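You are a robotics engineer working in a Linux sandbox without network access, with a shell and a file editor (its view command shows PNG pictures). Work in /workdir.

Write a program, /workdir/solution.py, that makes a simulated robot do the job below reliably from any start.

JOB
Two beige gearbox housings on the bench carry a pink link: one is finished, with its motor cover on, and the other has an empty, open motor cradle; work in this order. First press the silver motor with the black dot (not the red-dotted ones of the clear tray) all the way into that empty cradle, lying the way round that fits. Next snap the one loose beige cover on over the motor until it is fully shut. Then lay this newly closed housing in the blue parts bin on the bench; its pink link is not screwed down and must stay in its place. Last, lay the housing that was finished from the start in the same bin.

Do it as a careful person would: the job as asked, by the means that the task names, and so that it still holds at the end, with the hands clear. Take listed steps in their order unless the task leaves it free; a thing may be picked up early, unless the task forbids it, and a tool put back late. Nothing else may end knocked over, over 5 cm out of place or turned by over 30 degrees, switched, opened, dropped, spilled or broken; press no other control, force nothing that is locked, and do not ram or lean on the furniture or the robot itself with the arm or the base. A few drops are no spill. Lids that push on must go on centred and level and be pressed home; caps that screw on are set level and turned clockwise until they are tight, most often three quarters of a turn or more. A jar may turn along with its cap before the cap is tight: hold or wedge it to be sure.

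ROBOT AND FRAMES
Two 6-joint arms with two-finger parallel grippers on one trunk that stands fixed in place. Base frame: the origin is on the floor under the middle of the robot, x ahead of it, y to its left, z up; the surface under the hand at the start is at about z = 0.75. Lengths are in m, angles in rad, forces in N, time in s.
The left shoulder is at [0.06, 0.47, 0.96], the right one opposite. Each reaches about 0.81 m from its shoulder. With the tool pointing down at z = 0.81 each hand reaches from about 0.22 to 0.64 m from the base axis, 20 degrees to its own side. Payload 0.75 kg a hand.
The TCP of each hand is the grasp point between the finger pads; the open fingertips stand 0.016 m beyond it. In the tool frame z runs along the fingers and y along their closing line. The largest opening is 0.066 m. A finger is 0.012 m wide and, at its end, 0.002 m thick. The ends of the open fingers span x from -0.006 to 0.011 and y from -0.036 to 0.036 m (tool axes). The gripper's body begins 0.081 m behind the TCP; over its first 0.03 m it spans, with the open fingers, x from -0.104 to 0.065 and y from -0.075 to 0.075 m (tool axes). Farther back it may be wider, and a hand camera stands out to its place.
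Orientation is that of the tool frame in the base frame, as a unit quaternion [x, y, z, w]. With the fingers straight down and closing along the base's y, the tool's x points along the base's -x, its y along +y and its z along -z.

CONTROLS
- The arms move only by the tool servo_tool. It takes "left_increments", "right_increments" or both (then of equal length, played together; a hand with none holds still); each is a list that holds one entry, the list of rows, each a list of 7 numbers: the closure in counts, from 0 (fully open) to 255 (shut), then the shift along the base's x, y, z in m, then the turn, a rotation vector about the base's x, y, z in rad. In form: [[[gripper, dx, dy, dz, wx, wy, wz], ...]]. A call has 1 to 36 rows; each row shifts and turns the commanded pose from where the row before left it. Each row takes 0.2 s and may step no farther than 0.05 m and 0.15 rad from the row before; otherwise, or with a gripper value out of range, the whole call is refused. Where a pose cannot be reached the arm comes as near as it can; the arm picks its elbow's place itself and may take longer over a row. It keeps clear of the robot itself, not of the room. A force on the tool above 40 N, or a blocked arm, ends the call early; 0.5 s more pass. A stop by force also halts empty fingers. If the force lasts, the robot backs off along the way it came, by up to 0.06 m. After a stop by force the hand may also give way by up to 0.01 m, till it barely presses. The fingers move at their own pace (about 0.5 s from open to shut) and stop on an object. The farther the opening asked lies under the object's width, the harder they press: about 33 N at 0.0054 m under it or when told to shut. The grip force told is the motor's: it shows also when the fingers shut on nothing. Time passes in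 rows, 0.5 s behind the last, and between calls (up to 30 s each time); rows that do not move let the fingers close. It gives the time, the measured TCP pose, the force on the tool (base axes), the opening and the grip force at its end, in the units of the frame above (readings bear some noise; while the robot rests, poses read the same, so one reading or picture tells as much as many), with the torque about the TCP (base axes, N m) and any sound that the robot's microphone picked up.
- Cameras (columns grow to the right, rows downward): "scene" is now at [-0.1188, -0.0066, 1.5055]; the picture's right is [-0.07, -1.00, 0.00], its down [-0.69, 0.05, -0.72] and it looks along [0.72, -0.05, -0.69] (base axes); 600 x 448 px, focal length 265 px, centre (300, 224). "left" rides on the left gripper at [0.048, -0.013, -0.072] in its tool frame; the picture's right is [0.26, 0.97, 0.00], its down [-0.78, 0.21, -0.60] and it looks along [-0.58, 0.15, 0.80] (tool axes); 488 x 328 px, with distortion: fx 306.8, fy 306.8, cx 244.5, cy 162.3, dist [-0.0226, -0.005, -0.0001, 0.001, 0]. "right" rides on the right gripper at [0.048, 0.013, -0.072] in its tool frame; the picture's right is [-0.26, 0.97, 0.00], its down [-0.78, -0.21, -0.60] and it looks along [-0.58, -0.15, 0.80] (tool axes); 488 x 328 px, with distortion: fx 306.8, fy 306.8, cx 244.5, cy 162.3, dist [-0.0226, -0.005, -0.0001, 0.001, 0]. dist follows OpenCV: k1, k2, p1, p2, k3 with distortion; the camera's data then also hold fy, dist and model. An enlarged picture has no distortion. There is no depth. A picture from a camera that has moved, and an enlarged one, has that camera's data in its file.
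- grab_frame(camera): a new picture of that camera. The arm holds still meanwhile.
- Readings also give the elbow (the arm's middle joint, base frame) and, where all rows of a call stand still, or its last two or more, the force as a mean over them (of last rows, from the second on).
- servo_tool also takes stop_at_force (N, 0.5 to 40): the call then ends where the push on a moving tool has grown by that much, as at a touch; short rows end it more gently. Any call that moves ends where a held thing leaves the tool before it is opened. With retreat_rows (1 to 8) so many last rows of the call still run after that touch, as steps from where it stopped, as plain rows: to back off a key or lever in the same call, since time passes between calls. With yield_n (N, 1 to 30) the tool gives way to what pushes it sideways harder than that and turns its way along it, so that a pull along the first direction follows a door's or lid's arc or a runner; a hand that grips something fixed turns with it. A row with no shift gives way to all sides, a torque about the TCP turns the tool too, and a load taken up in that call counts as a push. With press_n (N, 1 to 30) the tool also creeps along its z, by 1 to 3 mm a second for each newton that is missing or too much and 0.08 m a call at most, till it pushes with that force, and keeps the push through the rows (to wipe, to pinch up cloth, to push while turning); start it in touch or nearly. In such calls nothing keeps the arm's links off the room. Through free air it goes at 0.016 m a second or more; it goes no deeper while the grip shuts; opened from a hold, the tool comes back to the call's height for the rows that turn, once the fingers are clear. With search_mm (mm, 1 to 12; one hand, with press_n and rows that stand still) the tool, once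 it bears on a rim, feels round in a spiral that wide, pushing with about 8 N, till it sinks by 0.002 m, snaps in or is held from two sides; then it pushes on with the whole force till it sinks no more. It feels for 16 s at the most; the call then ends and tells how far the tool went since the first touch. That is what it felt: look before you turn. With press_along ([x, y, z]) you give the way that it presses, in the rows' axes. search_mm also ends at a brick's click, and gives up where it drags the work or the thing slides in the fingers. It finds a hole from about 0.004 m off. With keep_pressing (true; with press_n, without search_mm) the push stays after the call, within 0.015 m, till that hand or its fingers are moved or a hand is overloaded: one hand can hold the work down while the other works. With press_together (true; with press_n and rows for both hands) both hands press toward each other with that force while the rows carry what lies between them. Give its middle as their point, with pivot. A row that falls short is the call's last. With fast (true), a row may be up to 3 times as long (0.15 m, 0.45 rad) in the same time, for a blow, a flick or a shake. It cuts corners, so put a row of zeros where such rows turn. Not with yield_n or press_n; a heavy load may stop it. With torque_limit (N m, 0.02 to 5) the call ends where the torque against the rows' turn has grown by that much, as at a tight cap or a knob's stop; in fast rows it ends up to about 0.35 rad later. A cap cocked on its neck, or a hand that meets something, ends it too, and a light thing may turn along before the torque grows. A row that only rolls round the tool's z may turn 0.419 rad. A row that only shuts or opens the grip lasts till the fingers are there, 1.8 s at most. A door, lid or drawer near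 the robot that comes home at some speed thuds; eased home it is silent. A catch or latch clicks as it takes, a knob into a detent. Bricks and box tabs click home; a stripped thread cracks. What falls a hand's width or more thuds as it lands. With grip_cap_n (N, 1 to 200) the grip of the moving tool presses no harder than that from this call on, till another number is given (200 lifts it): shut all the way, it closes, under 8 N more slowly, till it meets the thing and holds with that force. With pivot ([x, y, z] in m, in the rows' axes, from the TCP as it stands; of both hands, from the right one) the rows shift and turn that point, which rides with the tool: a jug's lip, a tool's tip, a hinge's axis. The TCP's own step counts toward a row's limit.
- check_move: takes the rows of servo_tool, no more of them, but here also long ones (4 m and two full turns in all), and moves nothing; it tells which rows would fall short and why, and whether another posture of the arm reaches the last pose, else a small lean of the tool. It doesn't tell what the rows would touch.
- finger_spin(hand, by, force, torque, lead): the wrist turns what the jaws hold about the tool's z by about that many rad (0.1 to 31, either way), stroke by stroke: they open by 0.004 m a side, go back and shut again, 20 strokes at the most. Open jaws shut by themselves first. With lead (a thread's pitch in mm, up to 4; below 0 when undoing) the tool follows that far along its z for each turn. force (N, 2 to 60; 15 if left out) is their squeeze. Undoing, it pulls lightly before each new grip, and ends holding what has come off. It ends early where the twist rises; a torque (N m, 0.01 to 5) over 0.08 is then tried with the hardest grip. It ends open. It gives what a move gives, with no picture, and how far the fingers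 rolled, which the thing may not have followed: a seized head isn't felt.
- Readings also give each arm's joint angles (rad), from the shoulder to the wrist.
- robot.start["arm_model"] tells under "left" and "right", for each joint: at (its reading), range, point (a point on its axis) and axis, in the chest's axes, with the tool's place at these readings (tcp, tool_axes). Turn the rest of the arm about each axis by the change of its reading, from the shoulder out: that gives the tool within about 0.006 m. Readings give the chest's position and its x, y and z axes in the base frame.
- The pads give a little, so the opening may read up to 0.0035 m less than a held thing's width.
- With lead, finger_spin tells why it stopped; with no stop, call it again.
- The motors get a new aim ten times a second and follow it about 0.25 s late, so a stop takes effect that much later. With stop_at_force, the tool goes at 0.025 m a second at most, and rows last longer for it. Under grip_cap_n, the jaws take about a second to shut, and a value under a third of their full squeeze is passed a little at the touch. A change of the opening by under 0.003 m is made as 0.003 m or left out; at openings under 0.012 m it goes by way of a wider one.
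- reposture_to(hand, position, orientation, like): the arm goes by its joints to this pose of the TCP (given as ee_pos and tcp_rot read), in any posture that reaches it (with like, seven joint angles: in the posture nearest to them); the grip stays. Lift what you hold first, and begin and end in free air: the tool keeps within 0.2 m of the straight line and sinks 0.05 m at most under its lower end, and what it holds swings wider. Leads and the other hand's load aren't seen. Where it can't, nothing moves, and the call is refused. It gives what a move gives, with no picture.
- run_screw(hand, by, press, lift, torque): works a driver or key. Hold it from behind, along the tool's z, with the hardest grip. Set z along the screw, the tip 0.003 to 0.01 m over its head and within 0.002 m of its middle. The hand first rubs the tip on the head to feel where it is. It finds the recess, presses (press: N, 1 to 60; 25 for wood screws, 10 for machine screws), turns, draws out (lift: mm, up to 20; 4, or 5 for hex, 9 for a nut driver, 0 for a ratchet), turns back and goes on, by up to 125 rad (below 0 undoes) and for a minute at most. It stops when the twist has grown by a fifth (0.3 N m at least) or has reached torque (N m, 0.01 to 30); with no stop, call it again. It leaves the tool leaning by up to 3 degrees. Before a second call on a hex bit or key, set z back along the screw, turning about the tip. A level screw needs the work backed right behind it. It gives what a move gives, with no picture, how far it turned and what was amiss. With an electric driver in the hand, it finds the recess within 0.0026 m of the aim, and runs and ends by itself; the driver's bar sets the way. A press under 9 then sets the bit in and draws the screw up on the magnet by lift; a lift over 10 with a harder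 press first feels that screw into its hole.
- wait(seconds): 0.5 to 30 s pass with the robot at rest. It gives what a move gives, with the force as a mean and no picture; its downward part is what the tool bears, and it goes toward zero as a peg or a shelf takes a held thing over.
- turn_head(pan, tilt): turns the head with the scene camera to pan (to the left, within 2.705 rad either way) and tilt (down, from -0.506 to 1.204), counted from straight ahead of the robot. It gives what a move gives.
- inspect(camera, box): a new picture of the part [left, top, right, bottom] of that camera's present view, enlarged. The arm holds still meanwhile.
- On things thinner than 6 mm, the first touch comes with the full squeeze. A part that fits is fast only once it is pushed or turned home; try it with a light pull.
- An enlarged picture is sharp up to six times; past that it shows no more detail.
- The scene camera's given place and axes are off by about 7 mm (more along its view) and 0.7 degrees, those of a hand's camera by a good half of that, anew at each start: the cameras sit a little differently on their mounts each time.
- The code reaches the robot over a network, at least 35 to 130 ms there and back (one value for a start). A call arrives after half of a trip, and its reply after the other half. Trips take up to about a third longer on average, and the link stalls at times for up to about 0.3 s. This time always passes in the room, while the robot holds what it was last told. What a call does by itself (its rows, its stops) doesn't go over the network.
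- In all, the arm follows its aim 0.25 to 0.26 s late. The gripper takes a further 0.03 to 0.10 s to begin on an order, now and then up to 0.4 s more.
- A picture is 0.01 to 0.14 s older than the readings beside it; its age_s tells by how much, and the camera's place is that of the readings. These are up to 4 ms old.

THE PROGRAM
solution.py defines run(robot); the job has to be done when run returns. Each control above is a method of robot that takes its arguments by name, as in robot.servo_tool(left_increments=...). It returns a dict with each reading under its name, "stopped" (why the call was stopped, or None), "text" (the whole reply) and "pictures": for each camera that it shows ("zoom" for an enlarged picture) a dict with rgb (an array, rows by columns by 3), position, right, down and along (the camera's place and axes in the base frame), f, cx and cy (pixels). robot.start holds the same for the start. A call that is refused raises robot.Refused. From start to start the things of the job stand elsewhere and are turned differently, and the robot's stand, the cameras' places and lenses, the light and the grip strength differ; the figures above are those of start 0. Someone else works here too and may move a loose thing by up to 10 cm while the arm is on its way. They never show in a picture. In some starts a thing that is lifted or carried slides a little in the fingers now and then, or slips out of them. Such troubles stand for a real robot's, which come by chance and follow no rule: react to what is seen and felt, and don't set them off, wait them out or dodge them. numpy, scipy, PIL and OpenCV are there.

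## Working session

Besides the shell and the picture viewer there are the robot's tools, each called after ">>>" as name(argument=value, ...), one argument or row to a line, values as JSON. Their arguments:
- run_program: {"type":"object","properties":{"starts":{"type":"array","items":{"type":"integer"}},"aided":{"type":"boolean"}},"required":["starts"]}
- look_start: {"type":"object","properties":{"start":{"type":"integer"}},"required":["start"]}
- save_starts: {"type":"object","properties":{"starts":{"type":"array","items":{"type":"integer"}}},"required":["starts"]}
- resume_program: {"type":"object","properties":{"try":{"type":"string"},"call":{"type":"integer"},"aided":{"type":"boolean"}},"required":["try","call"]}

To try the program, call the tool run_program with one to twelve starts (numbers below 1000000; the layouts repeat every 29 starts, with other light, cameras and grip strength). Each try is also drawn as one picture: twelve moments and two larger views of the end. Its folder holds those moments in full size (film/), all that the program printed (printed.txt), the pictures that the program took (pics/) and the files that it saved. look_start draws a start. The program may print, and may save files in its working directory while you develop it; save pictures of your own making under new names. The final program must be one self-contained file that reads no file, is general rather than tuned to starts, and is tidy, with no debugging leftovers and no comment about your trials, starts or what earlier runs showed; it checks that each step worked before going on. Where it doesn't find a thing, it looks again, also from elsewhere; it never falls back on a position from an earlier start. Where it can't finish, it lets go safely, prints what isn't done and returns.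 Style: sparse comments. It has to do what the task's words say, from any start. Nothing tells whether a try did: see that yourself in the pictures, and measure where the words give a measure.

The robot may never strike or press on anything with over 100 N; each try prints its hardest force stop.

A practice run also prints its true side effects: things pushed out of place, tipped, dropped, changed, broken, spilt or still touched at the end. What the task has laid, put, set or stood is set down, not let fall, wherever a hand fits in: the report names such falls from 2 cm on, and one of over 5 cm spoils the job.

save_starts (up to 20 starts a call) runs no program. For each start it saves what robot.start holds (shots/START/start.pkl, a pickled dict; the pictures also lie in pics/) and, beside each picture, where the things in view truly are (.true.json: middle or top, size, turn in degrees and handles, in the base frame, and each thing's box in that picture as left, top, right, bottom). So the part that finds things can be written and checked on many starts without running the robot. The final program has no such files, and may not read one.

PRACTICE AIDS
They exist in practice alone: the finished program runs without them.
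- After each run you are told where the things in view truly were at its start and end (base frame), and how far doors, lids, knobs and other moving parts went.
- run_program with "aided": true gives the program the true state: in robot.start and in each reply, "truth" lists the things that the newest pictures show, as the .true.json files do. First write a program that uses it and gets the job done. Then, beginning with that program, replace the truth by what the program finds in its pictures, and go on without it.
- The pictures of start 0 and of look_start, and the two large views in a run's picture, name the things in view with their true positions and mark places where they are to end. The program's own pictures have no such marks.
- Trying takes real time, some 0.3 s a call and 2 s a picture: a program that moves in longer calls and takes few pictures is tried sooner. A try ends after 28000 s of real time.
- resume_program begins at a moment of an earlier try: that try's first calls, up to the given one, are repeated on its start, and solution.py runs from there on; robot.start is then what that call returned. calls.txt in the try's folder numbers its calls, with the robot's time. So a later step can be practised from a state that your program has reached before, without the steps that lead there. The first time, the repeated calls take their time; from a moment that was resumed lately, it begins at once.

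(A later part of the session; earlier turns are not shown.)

View /workdir/v/a.png

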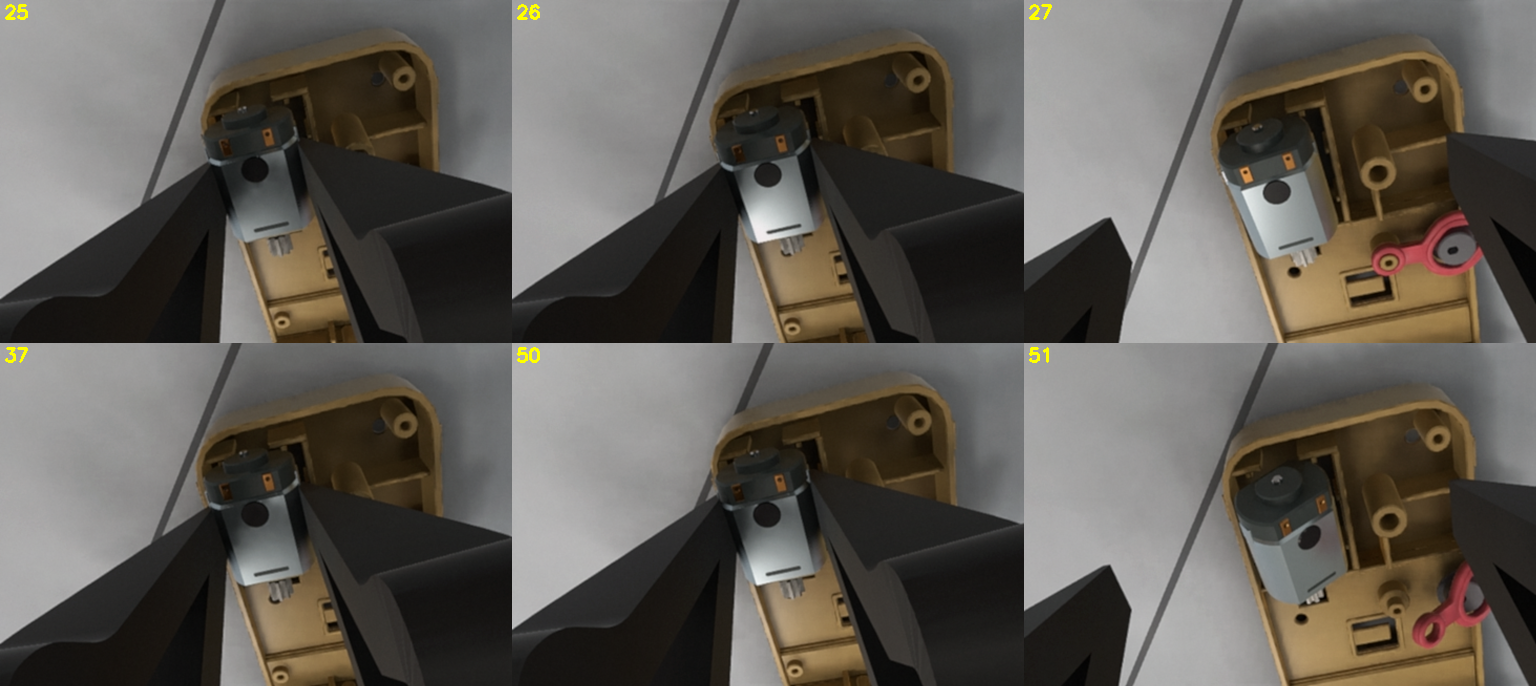

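```bash
cd /workdir && wc -l src/*.py && cat src/j_steps.py
```

```text
   97 src/a_geom.py
   53 src/b_kin.py
  232 src/c_fit.py
  116 src/d_models.py
  273 src/e_arm.py
   81 src/f_things.py
  105 src/g_plan.py
  180 src/h_survey.py
  224 src/i_job.py
  317 src/j_steps.py
 1678 total


# ---------------------------------------------------------------- the job

RIB_TOP = 9.5 * MM
DIP = 0.125


def dip_side(arm, T):
    return np.sign((shoulder(arm.side) - T[:3, 3]) @ T[:3, 1])


def gate(arm, T):
    """Where the motor enters the cradle of a housing at T, with its end nearer the shoulder dipped."""
    return T @ MOTOR_SEAT @ pose(UP * RIB_TOP, rx(-DIP * dip_side(arm, T)))


def engaged(off):
    """Whether a part at this pose relative to its seat has both ends below the ribs' tops."""
    turn = rotvec(off)
    return np.abs(off[:2, 3]).max() < 2 * MM and off[2, 3] + 12 * MM * abs(turn[0]) < RIB_TOP and norm(turn) < 0.16


def uphill(T):
    """A small shift towards the higher end of a part that lies aslant."""
    return levelled(T)[:3, 1] * np.clip(0.04 * T[2, 1], -4 * MM, 4 * MM)


def slots(side, turns):
    """Places for a housing across one half of the bin's floor, in the bin's frame."""
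    return [pose(np.array([u, v * side, BIN_FLOOR]) * MM, rz(turn * np.pi / 2))
            for turn in turns for u, v in ((-4, 35), (0, 35), (4, 35), (0, 38))]


class Job(Hands):
    def __init__(self, robot):
        super().__init__(robot)
        self.bin_home = None

    def prepare(self):
        for arm in self.rig.arms:
            if arm.mount is None:
                arm.calibrate()
        if any(thing.T is None for thing in self.loose):
            self.locate()
        for arm in self.rig.arms:
            if arm not in self.arms:
                self.true_up(self.use(arm))

    # ------------------------------------------------------------ motor and cover

    def entry(self, part, arm, T):
        return gate(arm, T) if part is self.motor else T @ part.seat

    def awkwardness(self, T):
        """How hard it is to fit the parts that are still loose to the housing at T."""
        boxes = self.boxes(self.fresh, self.motor, self.cover)
        return max(min([cost for arm in self.arms for (_, grip), cost in holds([arm], part, self.entry(part, arm, T), boxes).items()
                        if not grip.lean], default=np.inf) for part in (self.motor, self.cover) if part in self.loose)

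    def gauge(self, arm, span=8 * MM):
        """The held part's pose relative to its seat, by sight."""
        view = arm.look(apply(arm.now() @ inv(arm.hold), arm.load.model.hull), 22 * MM)
        self.feel(arm, view)
        self.fresh.put(self.fresh.T)
        return inv(self.sight(arm, self.fresh, span, view) @ arm.load.seat) @ arm.now() @ inv(arm.hold)

    def line_up(self, arm, wanted, within):
        """Brings the held part to a pose relative to its seat, to within so many mm along the housing's axes."""
        within = np.array(within) * MM
        for attempt in range(8):
            off = self.gauge(arm, 8 * MM if attempt else 0.025)
            miss = inv(wanted) @ off
            if np.all(np.abs(miss[:3, 3]) < 1.3 * within) and norm(rotvec(miss)) < 0.025:
                return off
            goal = arm.now() @ inv(arm.hold) @ inv(miss) @ arm.hold
            if miss[2, 3] > 6 * MM:
                arm.move(raised(goal, 1.5 * MM), pace=0.01)
            arm.settle(goal, within[[1, 0, 2]])
        raise Trouble(f"the {arm.load.name} does not come over its seat")

    def tuck_motor(self, arm):
        """Slides the motor's dipped end against the cradle's rib, then lowers the other end past the second rib."""
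        for _ in range(4):
            T = self.fresh.T
            side, sinking = dip_side(arm, T), arm.sinking()
            way, drift = side * T[:3, 1], T[:3, 0] * (sinking @ T[:3, 0])
            hover = shifted(arm.swung(gate(arm, T) @ arm.hold, -3 * MM * way), -(5 * sinking + 2.5 * drift + 0.5 * T[:3, 0]) * MM)
            off = self.line_up(arm, inv(T @ MOTOR_SEAT) @ hover @ inv(arm.hold), (0.7, 0.9, 1.2))
            arm.sink(off[2, 3] - RIB_TOP - 0.2 * MM)
            arm.swing(way * (2 * MM - side * self.gauge(arm)[1, 3]))
            arm.sink(self.gauge(arm)[2, 3] - 7 * MM)
            if engaged(self.gauge(arm)):
                return
            arm.move(raised(arm.now(), 0.012), pace=0.006, free=False)
        raise Trouble("the motor does not go between the cradle's ribs")

    def poise_cover(self, arm):
        self.fresh.model = HOUSING_OPEN
        self.line_up(arm, pose(np.array([0, -0.4, 7]) * MM), (0.5, 0.45, 1))
        self.fresh.model = HOUSING_BASE

    def leave(self, arm):
        part, H = arm.load, arm.now()
        part.put(H @ inv(arm.hold))
        self.loose.remove(part)
        arm.let_go(arm.grip.release)
        arm.move(raised(H, 0.022), pace=0.01)

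    def examine(self, part):
        """Stands a hand over the seat, ready to push, and measures how the part lies on it."""
        S, boxes = self.fresh.T @ part.seat, self.boxes(self.fresh)
        arm, push = min(itertools.product(self.arms, part.pushes), key=lambda way: (
            2 * way[1].cost + effort(way[0], S @ way[1].G, 0.06, boxes) + norm(way[0].solve(S @ way[1].G) - way[0].joints())))
        self.use(arm).spread(0.06)
        arm.travel(raised(S @ push.G, 0.022) @ pose((0.008, 0, 0)))
        hull = apply(part.T, part.model.hull)
        view = arm.look(apply(S, part.model.hull), 22 * MM)
        self.fresh.put(self.fresh.T)
        S = self.sight(arm, self.fresh, 0.012, view.without([hull], 2 * MM)) @ part.seat
        found = max((fit([view], part.model, S @ pose(UP * h * MM, rx(a)), (4, 2.5, 1.5, 0.9, 0.6, 0.5), (10, 10, 10, 0.2, 0.2, 0.2))
                     for h in (0, 3, 6, 9) for a in (0, 0.2, -0.2)), key=lambda f: f.score)
        if found.score < 0.5:
            self.loose.append(part)
            raise Trouble(f"the {part.name} is not on the housing")
        part.put(found.T)
        return arm, push, inv(S) @ found.T

    def press(self, arm, part, push, most):
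        """Pushes, nearer the part's higher end, harder step by step till it has snapped in and bears a firm push."""
        H = shifted(self.fresh.T @ part.seat @ push.G, uphill(part.T))
        top = max(0, (part.T @ push.G - H)[2, 3]) + 9 * MM * abs(part.T[2, 1])
        arm.spread(push.width)
        arm.move(raised(H, top + 6 * MM), within=1 * MM)
        arm.move(raised(H, top + 1 * MM), pace=0.004, free=False)
        for force in range(0, 24, 3):
            arm.bear_on(H, force)
            if arm.sense("mean force")[2] > (14 if self.rig.snapped else most):
                break
        arm.move(raised(H, 0.02), pace=0.008, free=False)

    def retake(self, arm, part):
        """Lifts a part that lies askew off the housing and puts it on the bench."""
        boxes = self.boxes(self.fresh)
        grip = min(part.grips, key=lambda g: g.cost + effort(arm, part.T @ g.G, g.release, boxes)
                   + 2 * norm(arm.solve(part.T @ g.G) - arm.joints()))
        H = shifted(part.T @ grip.G, uphill(part.T))
        H[2, 3] = max(H[2, 3], BENCH + 15.5 * MM)
        arm.spread(grip.release + 3 * MM)
        arm.move(raised(H, 0.016), within=0.6 * MM)
        arm.move(H, pace=0.005, free=False)
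        arm.grasp(part, grip)
        arm.move(raised(H, 0.025), pace=0.008, free=False)
        self.feel(arm)
        self.set_down(arm)

    def mount(self, part, enter):
        presses = 0
        for _ in range(9):
            if part in self.loose:
                self.improve(self.fresh, self.awkwardness)
                arm, _ = self.bring(part, lambda: self.route(part, lambda arm: [self.entry(part, arm, self.fresh.T)], self.fresh))
                self.rig.snapped, presses = False, 0
                enter(arm)
                self.leave(arm)
            arm, push, off = self.examine(part)
            flush = off[2, 3] < 1.2 * MM and norm(rotvec(off)) < 0.03
            if presses and (self.rig.snapped or presses > 1 and flush):
                return
            if self.rig.snapped or engaged(off) and presses < 2:
                self.press(arm, part, push, 22 + 5 * presses)
                presses += 1
            else:
                self.retake(arm, part)
        raise Trouble(f"the {part.name} does not snap in")

    def seat_motor(self):
        self.mount(self.motor, self.tuck_motor)

    def snap_cover(self):
        self.mount(self.cover, self.poise_cover)
        self.fresh.model = HOUSING_SHUT

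    # ------------------------------------------------------------ the bin

    def berths(self, housing):
        """Free places in the bin. The loose link points to the wall, away from the fingers that bring the second housing."""
        places = slots(1, [1]) + slots(-1, [-1]) if housing is self.fresh else slots(1, (1, -1)) + slots(-1, (1, -1))
        taken = self.bin.boxes(np.eye(4))
        return [S for S in places if min(box.gap(apply(S, housing.skin)) for box in taken) > 4 * MM]

    def slide_bin(self, goal):
        """Slides the bin along the bench by its near wall."""
        def planner():
            boxes = self.boxes(self.bin)
            plans = [Plan(cost + effort(arm, goal @ grip.G, grip.release, boxes), arm, grip, goal)
                     for (arm, grip), cost in holds(self.arms, self.bin, self.bin.T, boxes).items()
                     if self.bin.T[0, :3] @ grip.G[:3, 3] < -0.05]
            return min((p for p in plans if p.cost < np.inf), key=lambda p: p.cost, default=None), True

        known = self.bin.T
        arm = self.take(self.bin, planner)[0].arm
        if self.bin_home is None:
            self.bin_home, goal = levelled(self.bin.T), shifted(levelled(self.bin.T), (goal - known)[:3, 3])
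        H = goal @ arm.hold
        H[2, 3] = arm.now()[2, 3]
        arm.move(H, pace=0.009, free=False)
        self.bin.put(levelled(arm.now() @ inv(arm.hold)))
        arm.let_go(arm.grip.release)
        arm.move(raised(H, 0.04), pace=0.015)
        self.sight(arm, self.bin, 0.02)
        if apart(self.bin.T, goal)[0] > 0.015:
            raise Trouble("the bin has not come along")

    def fetch_bin(self):
        """Draws the bin nearer where the hands would not reach well into it, and clears its way first."""
        housings = [housing for housing in (self.fresh, self.finished) if housing in self.loose]
        sides = [side for side in (1, -1) if all(side * place[1, 3] < 0 for place in self.bin.contents.values())]

        def swept(B):
            return [Box(blend(self.bin.T, B, t), self.bin.bounds) for t in np.linspace(0, 1, 4)]

        def hindrance(housing, S, B):
            if min(box.gap(apply(S, housing.skin)) for box in swept(B)) < 0.015:
                return np.inf
            return min(holds(self.arms, housing, S, self.bin.boxes(B) + self.boxes(housing, self.bin)).values(), default=np.inf)

        def cost(pull):
            B = shifted(self.bin.T, (-pull, 0, 0))
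            walls = self.bin.boxes(B)
            reach = max((min(grip.cost + effort(arm, B @ S @ grip.G, grip.release, walls, LIFTS[-1])
                             for S in slots(side, [side]) for arm in self.arms for grip in self.fresh.grips) for side in sides), default=0)
            return 1.5 * reach + 25 * pull + (6 if self.bin_home is not None else 2) * (pull > 0) \
                + sum(min(hindrance(housing, housing.T, B), 4) for housing in housings)

        def onward(housing, S):
            boxes, places = self.bin.boxes(goal) + self.boxes(housing, self.bin), [goal @ P for P in self.berths(housing)]
            plan = direct(housing, S, holds(self.arms, housing, S, boxes), lambda arm: places, boxes, boxes, LIFTS[-1])
            return hindrance(housing, S, goal) + (plan.cost if plan else 20)

        goal = shifted(self.bin.T, (-min(np.arange(0, 0.16, 0.015), key=cost), 0, 0))
        if apart(goal, self.bin.T)[0] < 0.01:
            return
        self.keep_free = swept(goal)
        for housing in housings:
            if hindrance(housing, housing.T, goal) > 6:
                self.improve(housing, functools.partial(onward, housing))
            if hindrance(housing, housing.T, goal) == np.inf:
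                raise Trouble(f"the {housing.name} is in the bin's way")
        self.slide_bin(goal)
        self.keep_free = []

    def stow(self, housing):
        def places(arm):
            return [self.bin.T @ S for S in self.berths(housing)]

        def planner():
            """The arm that is to lay the housing in the bin first measures the bin with its hand empty."""
            plan, last = self.route(housing, places)
            if plan and last and self.bin.witness is not plan.arm:
                self.use(plan.arm).spread(OPEN)
                plan.arm.travel(raised(plan.goal @ plan.grip.G, LIFTS[-1]))
                self.sight(plan.arm, self.bin, 0.03)
                plan, last = self.route(housing, places)
            return plan, last

        if housing in self.loose:
            self.fetch_bin()
            self.bin.witness, before = None, self.scout.glance(self.bin)
            arm, goal = self.bring(housing, planner)
            if apart(before, self.scout.glance(self.bin))[0] > 8 * MM:
                raise Trouble("the bin has been moved")
            self.feel(arm)
            self.lay(arm, goal, stow=True)
            self.sight(arm, housing, 0.012)
            self.bin.contents[housing] = inv(self.bin.T) @ housing.T

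    def stow_fresh(self):
        if self.fresh in self.loose:
            self.locate()
        self.stow(self.fresh)

    def stow_finished(self):
        self.stow(self.finished)

    def return_bin(self):
        if self.bin_home is not None and apart(self.bin.T, self.bin_home)[0] > 0.012:
            self.slide_bin(self.bin_home)
        for arm in self.rig.arms:
            arm.park()

    def recover(self):
        self.keep_free = []
        for arm in self.rig.arms:
            if arm.load and arm.filled() and arm.load is not self.bin:
                arm.move(raised(arm.now(), 0.015), pace=0.008, free=False)
                self.set_down(arm)
            elif arm.load:
                arm.let_go(arm.grip.release)
        for thing in self.scout.survey(self.loose):
            if isinstance(thing, Part) and thing.T is not None:
                self.loose.remove(thing)


def run(robot):
    job = Job(robot)
    for step in (job.prepare, job.seat_motor, job.snap_cover, job.stow_fresh, job.stow_finished, job.return_bin):
        for attempt in range(4):
            try:
                if attempt:
                    job.recover()
                step()
                break
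            except Trouble as trouble:
                print(trouble)
        else:
            return print("not done:", step.__name__)
```

```bash
cd /workdir && cat src/e_arm.py
```

```text
# ---------------------------------------------------------------- arms

OPEN = 66 * MM
TRAVEL = BENCH + 0.11
JOINT_FRICTION = np.array([0.0028, 0.022, 0.009, 0.0015, 0.003, 0.005])
STIFFNESS = np.array([200, 200, 220, 50, 50, 50])
PRELOAD = np.array([0.001, 0.013, 0.003, 0, 0, 0])
WRIST_JOINTS = np.arange(6) > 2
CREEP = np.array([0.001, 0.0025, 0.0015, 0.004, 0.004, 0.005])
ERROR_SPREAD = np.array([0.02, 0.012, 0.015, 0.05, 0.05, 0.05, 0.015, 0.015, 0.002])


def fewest_joints(A, wanted):
    """Solves A x = wanted nearly enough, with as few of the three unknowns as will do."""
    for count in range(4):
        options = [np.linalg.lstsq(A * np.isin(range(3), used), wanted, rcond=1e-3)[0].round(6)
                   for used in itertools.combinations(range(3), count)]
        x = min(options, key=lambda x: norm(A @ x - wanted))
        if np.abs(A @ x - wanted).max() < 0.7:
            break
    return x


class Arm:
    """Poses are those of the point between the fingertips, corrected for the joints' offsets as far as learnt."""

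    def __init__(self, rig, name):
        self.rig, self.name, self.side = rig, name, SIDE[name]
        self.error, self.sightings = np.zeros(9), []
        self.closure, self.load, self.hold, self.grip = 0, None, None, None
        self.aim = pose(self.now()[:3, 3], DOWN)
        self.lead = np.column_stack([np.zeros(6), JOINT_FRICTION])
        self.doubt = np.array([np.diag([0.01, 0.15 * b]) ** 2 for b in JOINT_FRICTION])
        self.lens = self.mount = self.white = None

    def sense(self, what):
        return self.rig.reading[f"{self.name}_{what}"]

    def reported(self):
        return pose(self.sense("ee_pos"), Rotation.from_quat(self.sense("tcp_rot")).as_matrix()) @ TIP

    def joints(self):
        q = np.delete(self.sense("joint angles"), 2)
        J = jacobian(q, self.side)
        return q + J.T @ np.linalg.solve(J @ J.T + 0.3 * np.eye(3), (self.reported() - forward(q, self.side))[:3, 3])

    def at(self, q, error):
        return shifted(forward(q + error[:6], self.side), error[6:])

    def now(self):
        return self.at(self.joints(), self.error)

    def solve(self, T):
        return inverse(shifted(T, -self.error[6:]), self.side) - self.error[:6]

    def play(self, aims, **options):
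        rows = []
        for T in aims:
            A, B = self.aim @ inv(TIP), T @ inv(TIP)
            step = np.r_[(B - A)[:3, 3], rotvec(B[:3, :3] @ A[:3, :3].T)]
            n = int(max(norm(step[:3]) / 0.049, norm(step[3:]) / 0.148)) + 1
            rows += [[self.closure, *map(float, step / n)]] * n
            self.aim = T
        for i in range(0, len(rows), 36):
            reply = self.rig.call("servo_tool", **{self.name + "_increments": [rows[i:i + 36]]}, **options)
            if reply["stopped"]:
                self.aim = self.reported()
                raise Trouble(f"the {self.name} arm stopped: {reply['stopped']}")

    def follow(self, poses, free=True):
        """Each joint's command leads it by its sag and friction, both learnt from the moves through free air."""
        start = q = self.joints()
        way, aims = np.zeros(6), []
        for T in poses:
            goal = np.clip(self.solve(T), LOWEST + [0, 0, ELBOW_BEND + 0.12, 0, 0, 0], HIGHEST)
            way = np.where(np.abs(goal - q) > 4e-4, np.sign(goal - q), way)
            q = goal
            aims.append(q + self.lead[:, 0] + way * self.lead[:, 1])
        self.play([forward(a, self.side) for a in aims + aims[-1:] + [q + self.lead[:, 0]]])
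        reached = self.joints()
        self.doubt[:, 0, 0] += (0.015 * norm((reached - start)[1:])) ** 2 + 0.0003 ** 2
        for j in np.flatnonzero(WRIST_JOINTS | (way != 0) & (np.abs(reached - start) > 0.01)) if free else ():
            h = np.array([1, way[j]])
            gain = self.doubt[j] @ h / (h @ self.doubt[j] @ h + 0.0018 ** 2)
            self.lead[j] += gain * np.clip(aims[-1][j] - reached[j] - h @ self.lead[j], -0.02, 0.02)
            self.doubt[j] -= np.outer(gain, h @ self.doubt[j])

    def line(self, A, B, pace):
        """Poses from A to B: the tip goes straight, the hand turns as its joints do, eased in and out."""
        qa, qb = self.solve(A), self.solve(B)
        swing = np.abs(qb - qa).max()
        n = max(1, int(np.ceil(1.3 * max(apart(A, B)[0] / pace, swing / (4 * pace)) - 0.2)))
        t = np.arange(1, n) / n
        return [pose(A[:3, 3] + s * (B - A)[:3, 3],
                     (blend(A, B, s) if swing < 0.6 else self.at(qa + s * (qb - qa), self.error))[:3, :3])
                for s in t - 0.3 * np.sin(2 * np.pi * t) / (2 * np.pi)] + [B]

    def move(self, *goals, pace=0.03, within=None, free=True):
        stops = [self.now(), *goals]
        self.follow([T for A, B in zip(stops, stops[1:]) for T in self.line(A, B, pace)], free)
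        if within is not None:
            self.settle(goals[-1], within)

    def urge(self, change, rows=1):
        command = inverse(self.aim, self.side)
        self.play([forward(command + change * min(k / rows, 1), self.side) for k in range(1, rows + 2)])

    def sinking(self):
        """The tip's way for each unit of depth when the shoulder alone lowers it."""
        way = jacobian(self.joints(), self.side)[:, 1]
        return way / -way[2]

    def sink(self, depth):
        """Lowers the tip by the shoulder alone, which keeps its way straight; gives up at a light push."""
        level, shoulder_only = self.now()[2, 3] - depth, np.eye(6)[1]
        lever = -jacobian(self.joints(), self.side)[2, 1]
        self.urge(shoulder_only * (PRELOAD[1] + max(0, depth - 2 * MM) / lever), 3)
        for _ in range(14):
            if self.now()[2, 3] < level + 0.5 * MM:
                break
            self.urge(shoulder_only * 0.8 * MM / lever)
        self.urge(-shoulder_only * PRELOAD[1])

    def swung(self, T, shift):
        """The pose that the wrist alone makes of T to shift the tip sideways."""
        lever = T[:3, :3] @ (TIP[:3, 3] + UP * WRIST)
        axis = np.cross(UP, shift) / lever[2]
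        return pose(T[:3, 3] + (rot(axis) - np.eye(3)) @ lever, rot(axis) @ T[:3, :3])

    def swing(self, shift):
        start, way = self.now()[:3, 3], shift / norm(shift)
        for _ in range(5):
            left = norm(shift) - (self.now()[:3, 3] - start) @ way
            if left < 0.6 * MM:
                break
            self.play([self.swung(self.aim, way * left * t) for t in (1 / 3, 2 / 3, 1, 1)])

    def settle(self, goal, within):
        """Creeps to within the given distances along the goal's axes: a joint that is off is urged till it gives."""
        within = np.broadcast_to(within, 3)
        way = np.zeros(6)
        for _ in range(24):
            q, miss = self.joints(), (goal - self.now())[:3, 3]
            step = self.solve(goal) - q
            if norm(miss) > 0.025 or np.abs(step).max() > 0.25:
                break
            step[3:] *= np.abs(step[3:]) > 0.01 + 6 * within.min()
            if np.all(np.abs(miss @ goal[:3, :3]) < within) and not step[3:].any():
                break
            J = goal[:3, :3].T @ jacobian(q, self.side) / within[:, None]
            step[:3] = fewest_joints(J[:, :3], miss @ goal[:3, :3] / within - J[:, 3:] @ step[3:])
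            change, way = np.sign(step) - way, np.sign(step)
            if np.abs(inverse(self.aim, self.side) - q - step - self.lead[:, 0]).max() > 0.06:
                break
            self.urge(np.where(change, change * PRELOAD + 0.8 * step, way * CREEP))
        if way.any():
            self.urge(-way * PRELOAD)
        if apart(self.now(), goal)[0] > within.max() + 3 * MM:
            raise Trouble(f"the {self.name} hand does not get to its place")

    def bear_on(self, goal, force):
        """Aims at goal, and beyond it by as much as the joints give under a downward force."""
        q = self.solve(goal)
        way = np.sign(q - self.solve(raised(goal, 0.01))) * [0, 1, 0.5, 0, 0, 0]
        give = -force * jacobian(q, self.side)[2] / STIFFNESS
        self.play([blend(self.aim, forward(q + self.lead[:, 0] + way * self.lead[:, 1] + give, self.side), t) for t in (0.5, 1, 1, 1)])

    def travel(self, goal, within=None):
        here = self.now()
        shift, turn = apart(here, goal)
        near = shift < 0.05 and turn < 0.3 and min(here[2, 3], goal[2, 3]) > BENCH + 0.028
        via = [raised(T, TRAVEL - T[2, 3]) for T in (here, goal) if T[2, 3] < TRAVEL - 0.01 and not near]
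        self.move(*via, goal, pace=0.036, within=within)

    def park(self):
        home = pose((0.3, -0.47 * self.side, BENCH + 0.16), rz(0.8 * self.side) @ DOWN)
        if apart(self.now(), home)[0] > 0.05:
            self.travel(home)

    def spread(self, width):
        self.closure = int(np.clip(round(255 * (1 - width / OPEN)), 0, 255))

    def grasp(self, thing, grip):
        closure, self.closure, self.grip = self.closure, 255, grip
        self.play([self.aim] * 4, grip_cap_n=thing.force)
        if not self.filled():
            self.let_go(OPEN * (1 - closure / 255))
            raise Trouble(f"the fingers missed the {thing.name}")
        self.load, self.hold = thing, inv(thing.T) @ self.now()

    def filled(self):
        return max(self.grip.width - 4.5 * MM, 1 * MM) < self.sense("width") < self.grip.width + 2 * MM

    def let_go(self, width):
        self.spread(width)
        self.load = self.hold = None
        self.play([self.aim] * 2)

    def eye(self, T):
        """What the hand's camera would cover with the hand at T."""
        return Camera(T @ self.mount, *self.lens)

    def look(self, points=None, margin=6 * MM):
        """An enlarged picture round the given points, with the fingers masked."""
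        here = self.now()
        picture = self.rig.enlarged(self.name, self.eye(here), points, margin, 3)
        view = View(picture, here @ self.mount, self.white)
        return view.without([apply(here, X) for X in finger_hulls(self.sense("width"))])

    def calibrate(self):
        """Finds the camera's true place from the fingertips in its picture."""
        view = View(self.rig.robot.grab_frame(camera=self.name)["pictures"][self.name])
        self.lens, self.mount, self.white = (view.f, view.c, view.size), inv(self.reported()) @ view.T, view.white
        for turn in (0.7, 0.7, -2.1, 0):
            here, view = self.now(), self.look()
            view.hidden[:] = 0
            model = fingertip_model(self.sense("width"))
            best = max((fit([view], model, here @ pose(np.array(d) * MM), (7, 5, 3, 2, 1, 0.6, 0.5),
                            (10, 10, 10, 0.006, 0.006, 0.006), here)
                        for d in itertools.product((-8, 0, 8), (-5, 5), (-8, 0, 8))), key=lambda f: f.score)
            if best.score > 0.8:
                self.mount = inv(best.T) @ view.T
                return
            self.move(pose(here[:3, 3], rz(-turn * self.side) @ here[:3, :3]))
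        raise Trouble(f"the {self.name} camera does not show the fingertips clearly")

    def learn(self, T, level, before, trust=1.0):
        """Refits the offsets to a thing seen at T that lies flat at a known level, and returns its corrected pose.

        before: the number of an earlier sighting of it in the same place, or its pose in the scene camera."""
        relative = inv(self.now()) @ T
        self.sightings.append((self.joints(), relative, level, before, trust))

        def misfit(error):
            places = [self.at(q, error) @ C for q, C, *_ in self.sightings]
            rows = [error / ERROR_SPREAD]
            for S, (_, _, z, other, weight) in zip(places, self.sightings):
                rows.append(weight * np.r_[(S[2, 3] - z) / MM, S[:2, 2] / 0.008])
                if other is not None:
                    other, spread = (places[other], 1) if isinstance(other, int) else (other, 5)
                    rows.append(weight / spread * np.r_[(S - other)[:2, 3] / MM, wrap(yaw_of(S) - yaw_of(other)) / 0.005])
            return np.concatenate(rows)

        self.error = least_squares(misfit, self.error, x_scale=ERROR_SPREAD, loss="soft_l1", f_scale=1.5, ftol=1e-4).x
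        return self.now() @ relative


class Rig:
    def __init__(self, robot):
        self.robot, self.reading, self.snapped = robot, robot.start, False
        self.arms = [Arm(self, name) for name in SIDE]

    def call(self, control, **arguments):
        try:
            self.reading = getattr(self.robot, control)(**arguments)
        except self.robot.Refused as refusal:
            raise Trouble(f"{control} was refused: {refusal}")
        self.snapped |= "snap" in str(self.reading.get("heard"))
        return self.reading

    def enlarged(self, name, camera, points, margin, most):
        size = camera.size
        box = np.r_[0, 0, size]
        if points is not None:
            uv = np.clip(camera.project(points), 0, size)
            low, high = uv.min(0), uv.max(0)
            part = ((high - low + 2 * margin * camera.scale(points.mean(0))) / size).max()
            half = size * np.clip(part, 1 / most, 1) / 2
            middle = np.clip((low + high) / 2, half, size - half)
            box = np.r_[middle - half, middle + half]
        return self.robot.inspect(camera=name, box=box.round().astype(int).tolist())["pictures"]["zoom"]
```

```bash
cd /workdir && cat src/i_job.py
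```

```text
# ---------------------------------------------------------------- handling

SLIGHT_TURNS = np.radians(np.arange(-12, 13, 4))


class Hands:
    def __init__(self, robot):
        self.rig = Rig(robot)
        self.scout = Scout(self.rig)
        self.arms = []
        self.motor, self.cover, self.bin = new_motor(), new_cover(), Bin()
        self.fresh = new_housing("housing with the loose link", HOUSING_OPEN)
        self.finished = new_housing("finished housing", HOUSING_SHUT)
        self.loose = [self.bin, self.fresh, self.finished, self.cover, self.motor]
        self.keep_free = []

    def boxes(self, *besides):
        return [box for thing in self.loose if thing not in besides for box in thing.boxes()]

    def load_hull(self, arm):
        return [apply(arm.now() @ inv(arm.hold), box_corners(*arm.load.bounds))] if arm.load else []

    def sight(self, arm, thing, span=5 * MM, view=None):
        """Measures a thing that lies flat, and lets the arm learn from it."""
        wide = span > 0.01
        view = view or arm.look(apply(thing.T, thing.model.hull), span)
        view = view.without(self.load_hull(arm))
        firm = (20, 20, 2, 0.02, 0.02, 0.5) if arm in self.arms else (20, 20, 20, 0.2, 0.2, 0.5)
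        found = search(view, thing.model, thing.T, span, SLIGHT_TURNS if wide else [0], firm)
        if found.score < 0.6 and wide and thing is not self.bin:
            found = search(view, thing.model, thing.T, span, ALL_ROUND, firm)
        if found.score < 0.55 or found.count < 30 or not marked_right(view, thing, found.T):
            raise Trouble(f"the {thing.name} is not where it was")
        before = thing.seen.get(arm, thing.charted)
        if apart(found.T, thing.T)[0] > 0.01 and arm in self.arms:
            thing.put(found.T)
            before = None
        level = BENCH + BIN_FLOOR * MM * (thing in self.bin.contents)
        T = arm.learn(found.T, level, before, 0.3 if thing in (self.motor, self.bin) else 1)
        thing.seen[arm], thing.witness = len(arm.sightings) - 1, arm
        middle = pose(thing.model.centre)
        thing.T = pose((T @ middle)[:3, 3], rz(yaw_of(T))) @ inv(middle)
        return T

    def true_up(self, arm):
        """Looks at a housing from several sides, to learn the arm's offsets."""
        def stands(thing):
            poses = [pose(thing.T[:3, 3] + UP * 0.01, rz(yaw) @ ry(tilt) @ DOWN) @ pose((0.028, 0, -0.06))
                     for yaw in np.radians(np.arange(0, 360, 30)) for tilt in (0, 0.4, -0.25)]
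            return [T for T in poses if np.all(np.array(room(arm, T, OPEN, self.boxes())) > (0.2, 0.02))]

        thing = max((self.fresh, self.finished), key=lambda t: len(stands(t)))
        poses = stands(thing)
        if len(poses) < 4:
            return
        marks = np.array([arm.solve(T) for T in poses]) * [1, 1, 1, 1, 1, 0.15]
        chosen = [int(np.argmin(np.linalg.norm(marks - marks.mean(0), axis=1)))]
        while len(chosen) < 4:
            chosen.append(int(np.linalg.norm(marks[:, None] - marks[chosen], axis=2).min(1).argmax()))
        arm.spread(OPEN)
        for k in sorted(chosen, key=lambda k: -marks[k, 5]):
            arm.travel(poses[k])
            self.sight(arm, thing, 0.035)
        self.arms.append(arm)

    def use(self, arm):
        for other in self.rig.arms:
            if other is not arm:
                other.park()
        return arm

    def vantage(self, arm, H, width):
        for back in ((20, 0, -45), (10, 0, -45), (0, 0, -45)):
            T = H @ pose(np.array(back) * MM)
            if T[2, 3] > H[2, 3] + 0.03 and np.all(np.array(room(arm, T, width, self.boxes())) > (0.05, 6 * MM)):
                return T
        return raised(H, 0.04)

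    def spots(self, thing):
        """Free places on the bench, nearest first."""
        others = self.boxes(thing) + self.keep_free
        spots = [lying(x, y, yaw) for x in (0.29, 0.33, 0.37) for y in np.arange(-0.2, 0.21, 0.05)
                 for yaw in np.radians(np.arange(0, 360, 30))]
        for S in sorted(spots, key=lambda S: apart(S, thing.T) @ np.array([1, 0.03])):
            skin = apply(S, thing.skin)
            if min(box.gap(skin) for box in others) > 0.025 and self.scout.chart.bare(skin, 0.02, thing.boxes()):
                yield S

    def detour(self, thing, takes, worth):
        """The best plan that brings a thing to a free spot; worth gives the cost of going on from there."""
        boxes, best, tried = self.boxes(thing), None, 0
        for S in self.spots(thing):
            plan = direct(thing, thing.T, takes, lambda arm: [S], boxes, boxes)
            if plan and (best is None or plan.cost < best.cost):
                plan.cost += worth(S) + 10 * apart(S, thing.T)[0]
                if plan.cost < (best.cost if best else np.inf):
                    best = plan
            tried += best is not None
            if tried > 60 or best and best.cost < 2:
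                break
        return best

    def route(self, thing, goals, onto=None):
        """A plan for the next leg: straight to a goal, or by way of a free spot for a better grip."""
        boxes, there = self.boxes(thing), self.boxes(thing, onto)
        above = 0.04 if onto else LIFTS[-1]
        takes = holds(self.arms, thing, thing.T, boxes)

        def onward(S, takes=None):
            takes = holds(self.arms, thing, S, boxes) if takes is None else takes
            return direct(thing, S, {k: c for k, c in takes.items() if not k[1].lean}, goals, there, boxes, above)

        plan = onward(thing.T, takes)
        if plan is None or plan.cost > 9:
            other = self.detour(thing, takes, lambda S: getattr(onward(S), "cost", np.inf))
            if other and (plan is None or other.cost + 5 < plan.cost):
                return other, False
        return plan, True

    def locate(self):
        missing = self.scout.survey(self.loose)
        if missing:
            raise Trouble(f"the {missing[0].name} is not to be seen")

    def take(self, thing, planner):
        """Picks the thing up as the planner says, planning anew whenever it is seen to lie otherwise."""
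        for _ in range(4):
            plan, last = planner()
            if plan is None:
                raise Trouble(f"there is no way to move the {thing.name}")
            arm, grip, planned = self.use(plan.arm), plan.grip, thing.T
            arm.spread(grip.opening)
            arm.travel(self.vantage(arm, thing.T @ grip.G, grip.opening))
            self.sight(arm, thing, 0.03)
            shift, turn = apart(planned, thing.T)
            if shift < 0.008 and turn < 0.1 and effort(arm, thing.T @ grip.G, grip.opening, self.boxes(thing)) < np.inf:
                break
        else:
            raise Trouble(f"the {thing.name} does not stay in reach")
        thing.spurned.append((arm, grip))
        over = (thing.bounds[2][1] + 4) * MM - grip.G[2, 3]
        arm.move(raised(thing.T @ grip.G, over), within=1.5 * MM)
        self.sight(arm, thing)
        arm.settle(raised(thing.T @ grip.G, over), 1.2 * MM)
        arm.move(thing.T @ grip.G, pace=0.012, within=0.8 * MM)
        arm.grasp(thing, grip)
        thing.spurned.pop()
        return plan, last

    def feel(self, arm, view=None):
        """Measures how the held thing sits in the fingers."""
        thing, here = arm.load, arm.now()
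        T = here @ inv(arm.hold)
        view = view or arm.look(apply(T, thing.model.hull))
        firm = (5, 5, 3, 0.1, 0.05, 0.05)
        found = fit([view], thing.model, T, firm=firm)
        if found.score < 0.7:
            across = T[:3, :3].T @ here[:3, 1]
            starts = [T @ pose(arm.hold[:3, 3] + d * np.cross(across, UP) - UP * h, rot(a * across)) @ pose(-arm.hold[:3, 3])
                      for d in (-0.004, 0, 0.004) for h in (0, 0.003) for a in (-0.3, -0.12, 0, 0.12, 0.3)]
            found = max([found] + [fit([view], thing.model, S, (4, 2.5, 1.5, 0.9, 0.6, 0.5), firm) for S in starts],
                        key=lambda f: f.score)
        if found.score < 0.45:
            raise Trouble(f"the {thing.name} does not sit right in the fingers")
        arm.hold = inv(found.T) @ here

    def carry(self, arm, goal):
        thing = arm.load
        path = carry_path(arm, thing, arm.hold, arm.grip.width, arm.now(), goal @ arm.hold, self.boxes(thing))
        if path is None:
            raise Trouble(f"there is no clear way for the {thing.name}")
        arm.follow(path)
        arm.settle(path[-1], 3 * MM)

    def lay(self, arm, goal, stow=False):
        thing, up = arm.load, arm.now()[2, 3]
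        H = goal @ arm.hold
        arm.move(shifted(H, UP * (up - H[2, 3])), within=1.5 * MM)
        arm.move(raised(H, 8 * MM), pace=0.018, within=1.2 * MM)
        arm.move(raised(H, -1.5 * MM), pace=0.005, free=False)
        thing.put(goal)
        self.loose = [other for other in self.loose if other is not thing]
        if stow:
            self.bin.contents[thing] = inv(self.bin.T) @ goal
        else:
            self.loose.append(thing)
        arm.let_go(arm.grip.release)
        arm.move(shifted(H, UP * (up - H[2, 3])), pace=0.02)

    def set_down(self, arm):
        thing, boxes = arm.load, self.boxes(arm.load)
        for S in itertools.chain([levelled(thing.T)] * (thing in self.loose), self.spots(thing)):
            H = S @ arm.hold
            if effort(arm, H, arm.grip.release, boxes) < 8 and carry_path(arm, thing, arm.hold, arm.grip.width, arm.now(), H, boxes):
                self.carry(arm, S)
                return self.lay(arm, S)
        raise Trouble(f"there is no place to put the {thing.name} down")

    def improve(self, thing, worth):
        """Moves a thing to a free spot if going on from there costs clearly less."""
        def planner():
            return self.detour(thing, holds(self.arms, thing, thing.T, self.boxes(thing)), worth), False

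        cost = worth(thing.T)
        plan = planner()[0] if cost > 3 else None
        if plan and worth(plan.goal) + 2 < cost:
            self.leg(*self.take(thing, planner))

    def leg(self, plan, last):
        self.carry(plan.arm, plan.goal)
        if not last:
            self.feel(plan.arm)
            self.lay(plan.arm, plan.goal)

    def bring(self, thing, planner):
        """Leaves the thing hanging in a hand above its goal."""
        for _ in range(4):
            plan, last = self.take(thing, planner)
            self.leg(plan, last)
            if last:
                return plan.arm, plan.goal
        raise Trouble(f"the {thing.name} does not get to its place")
```

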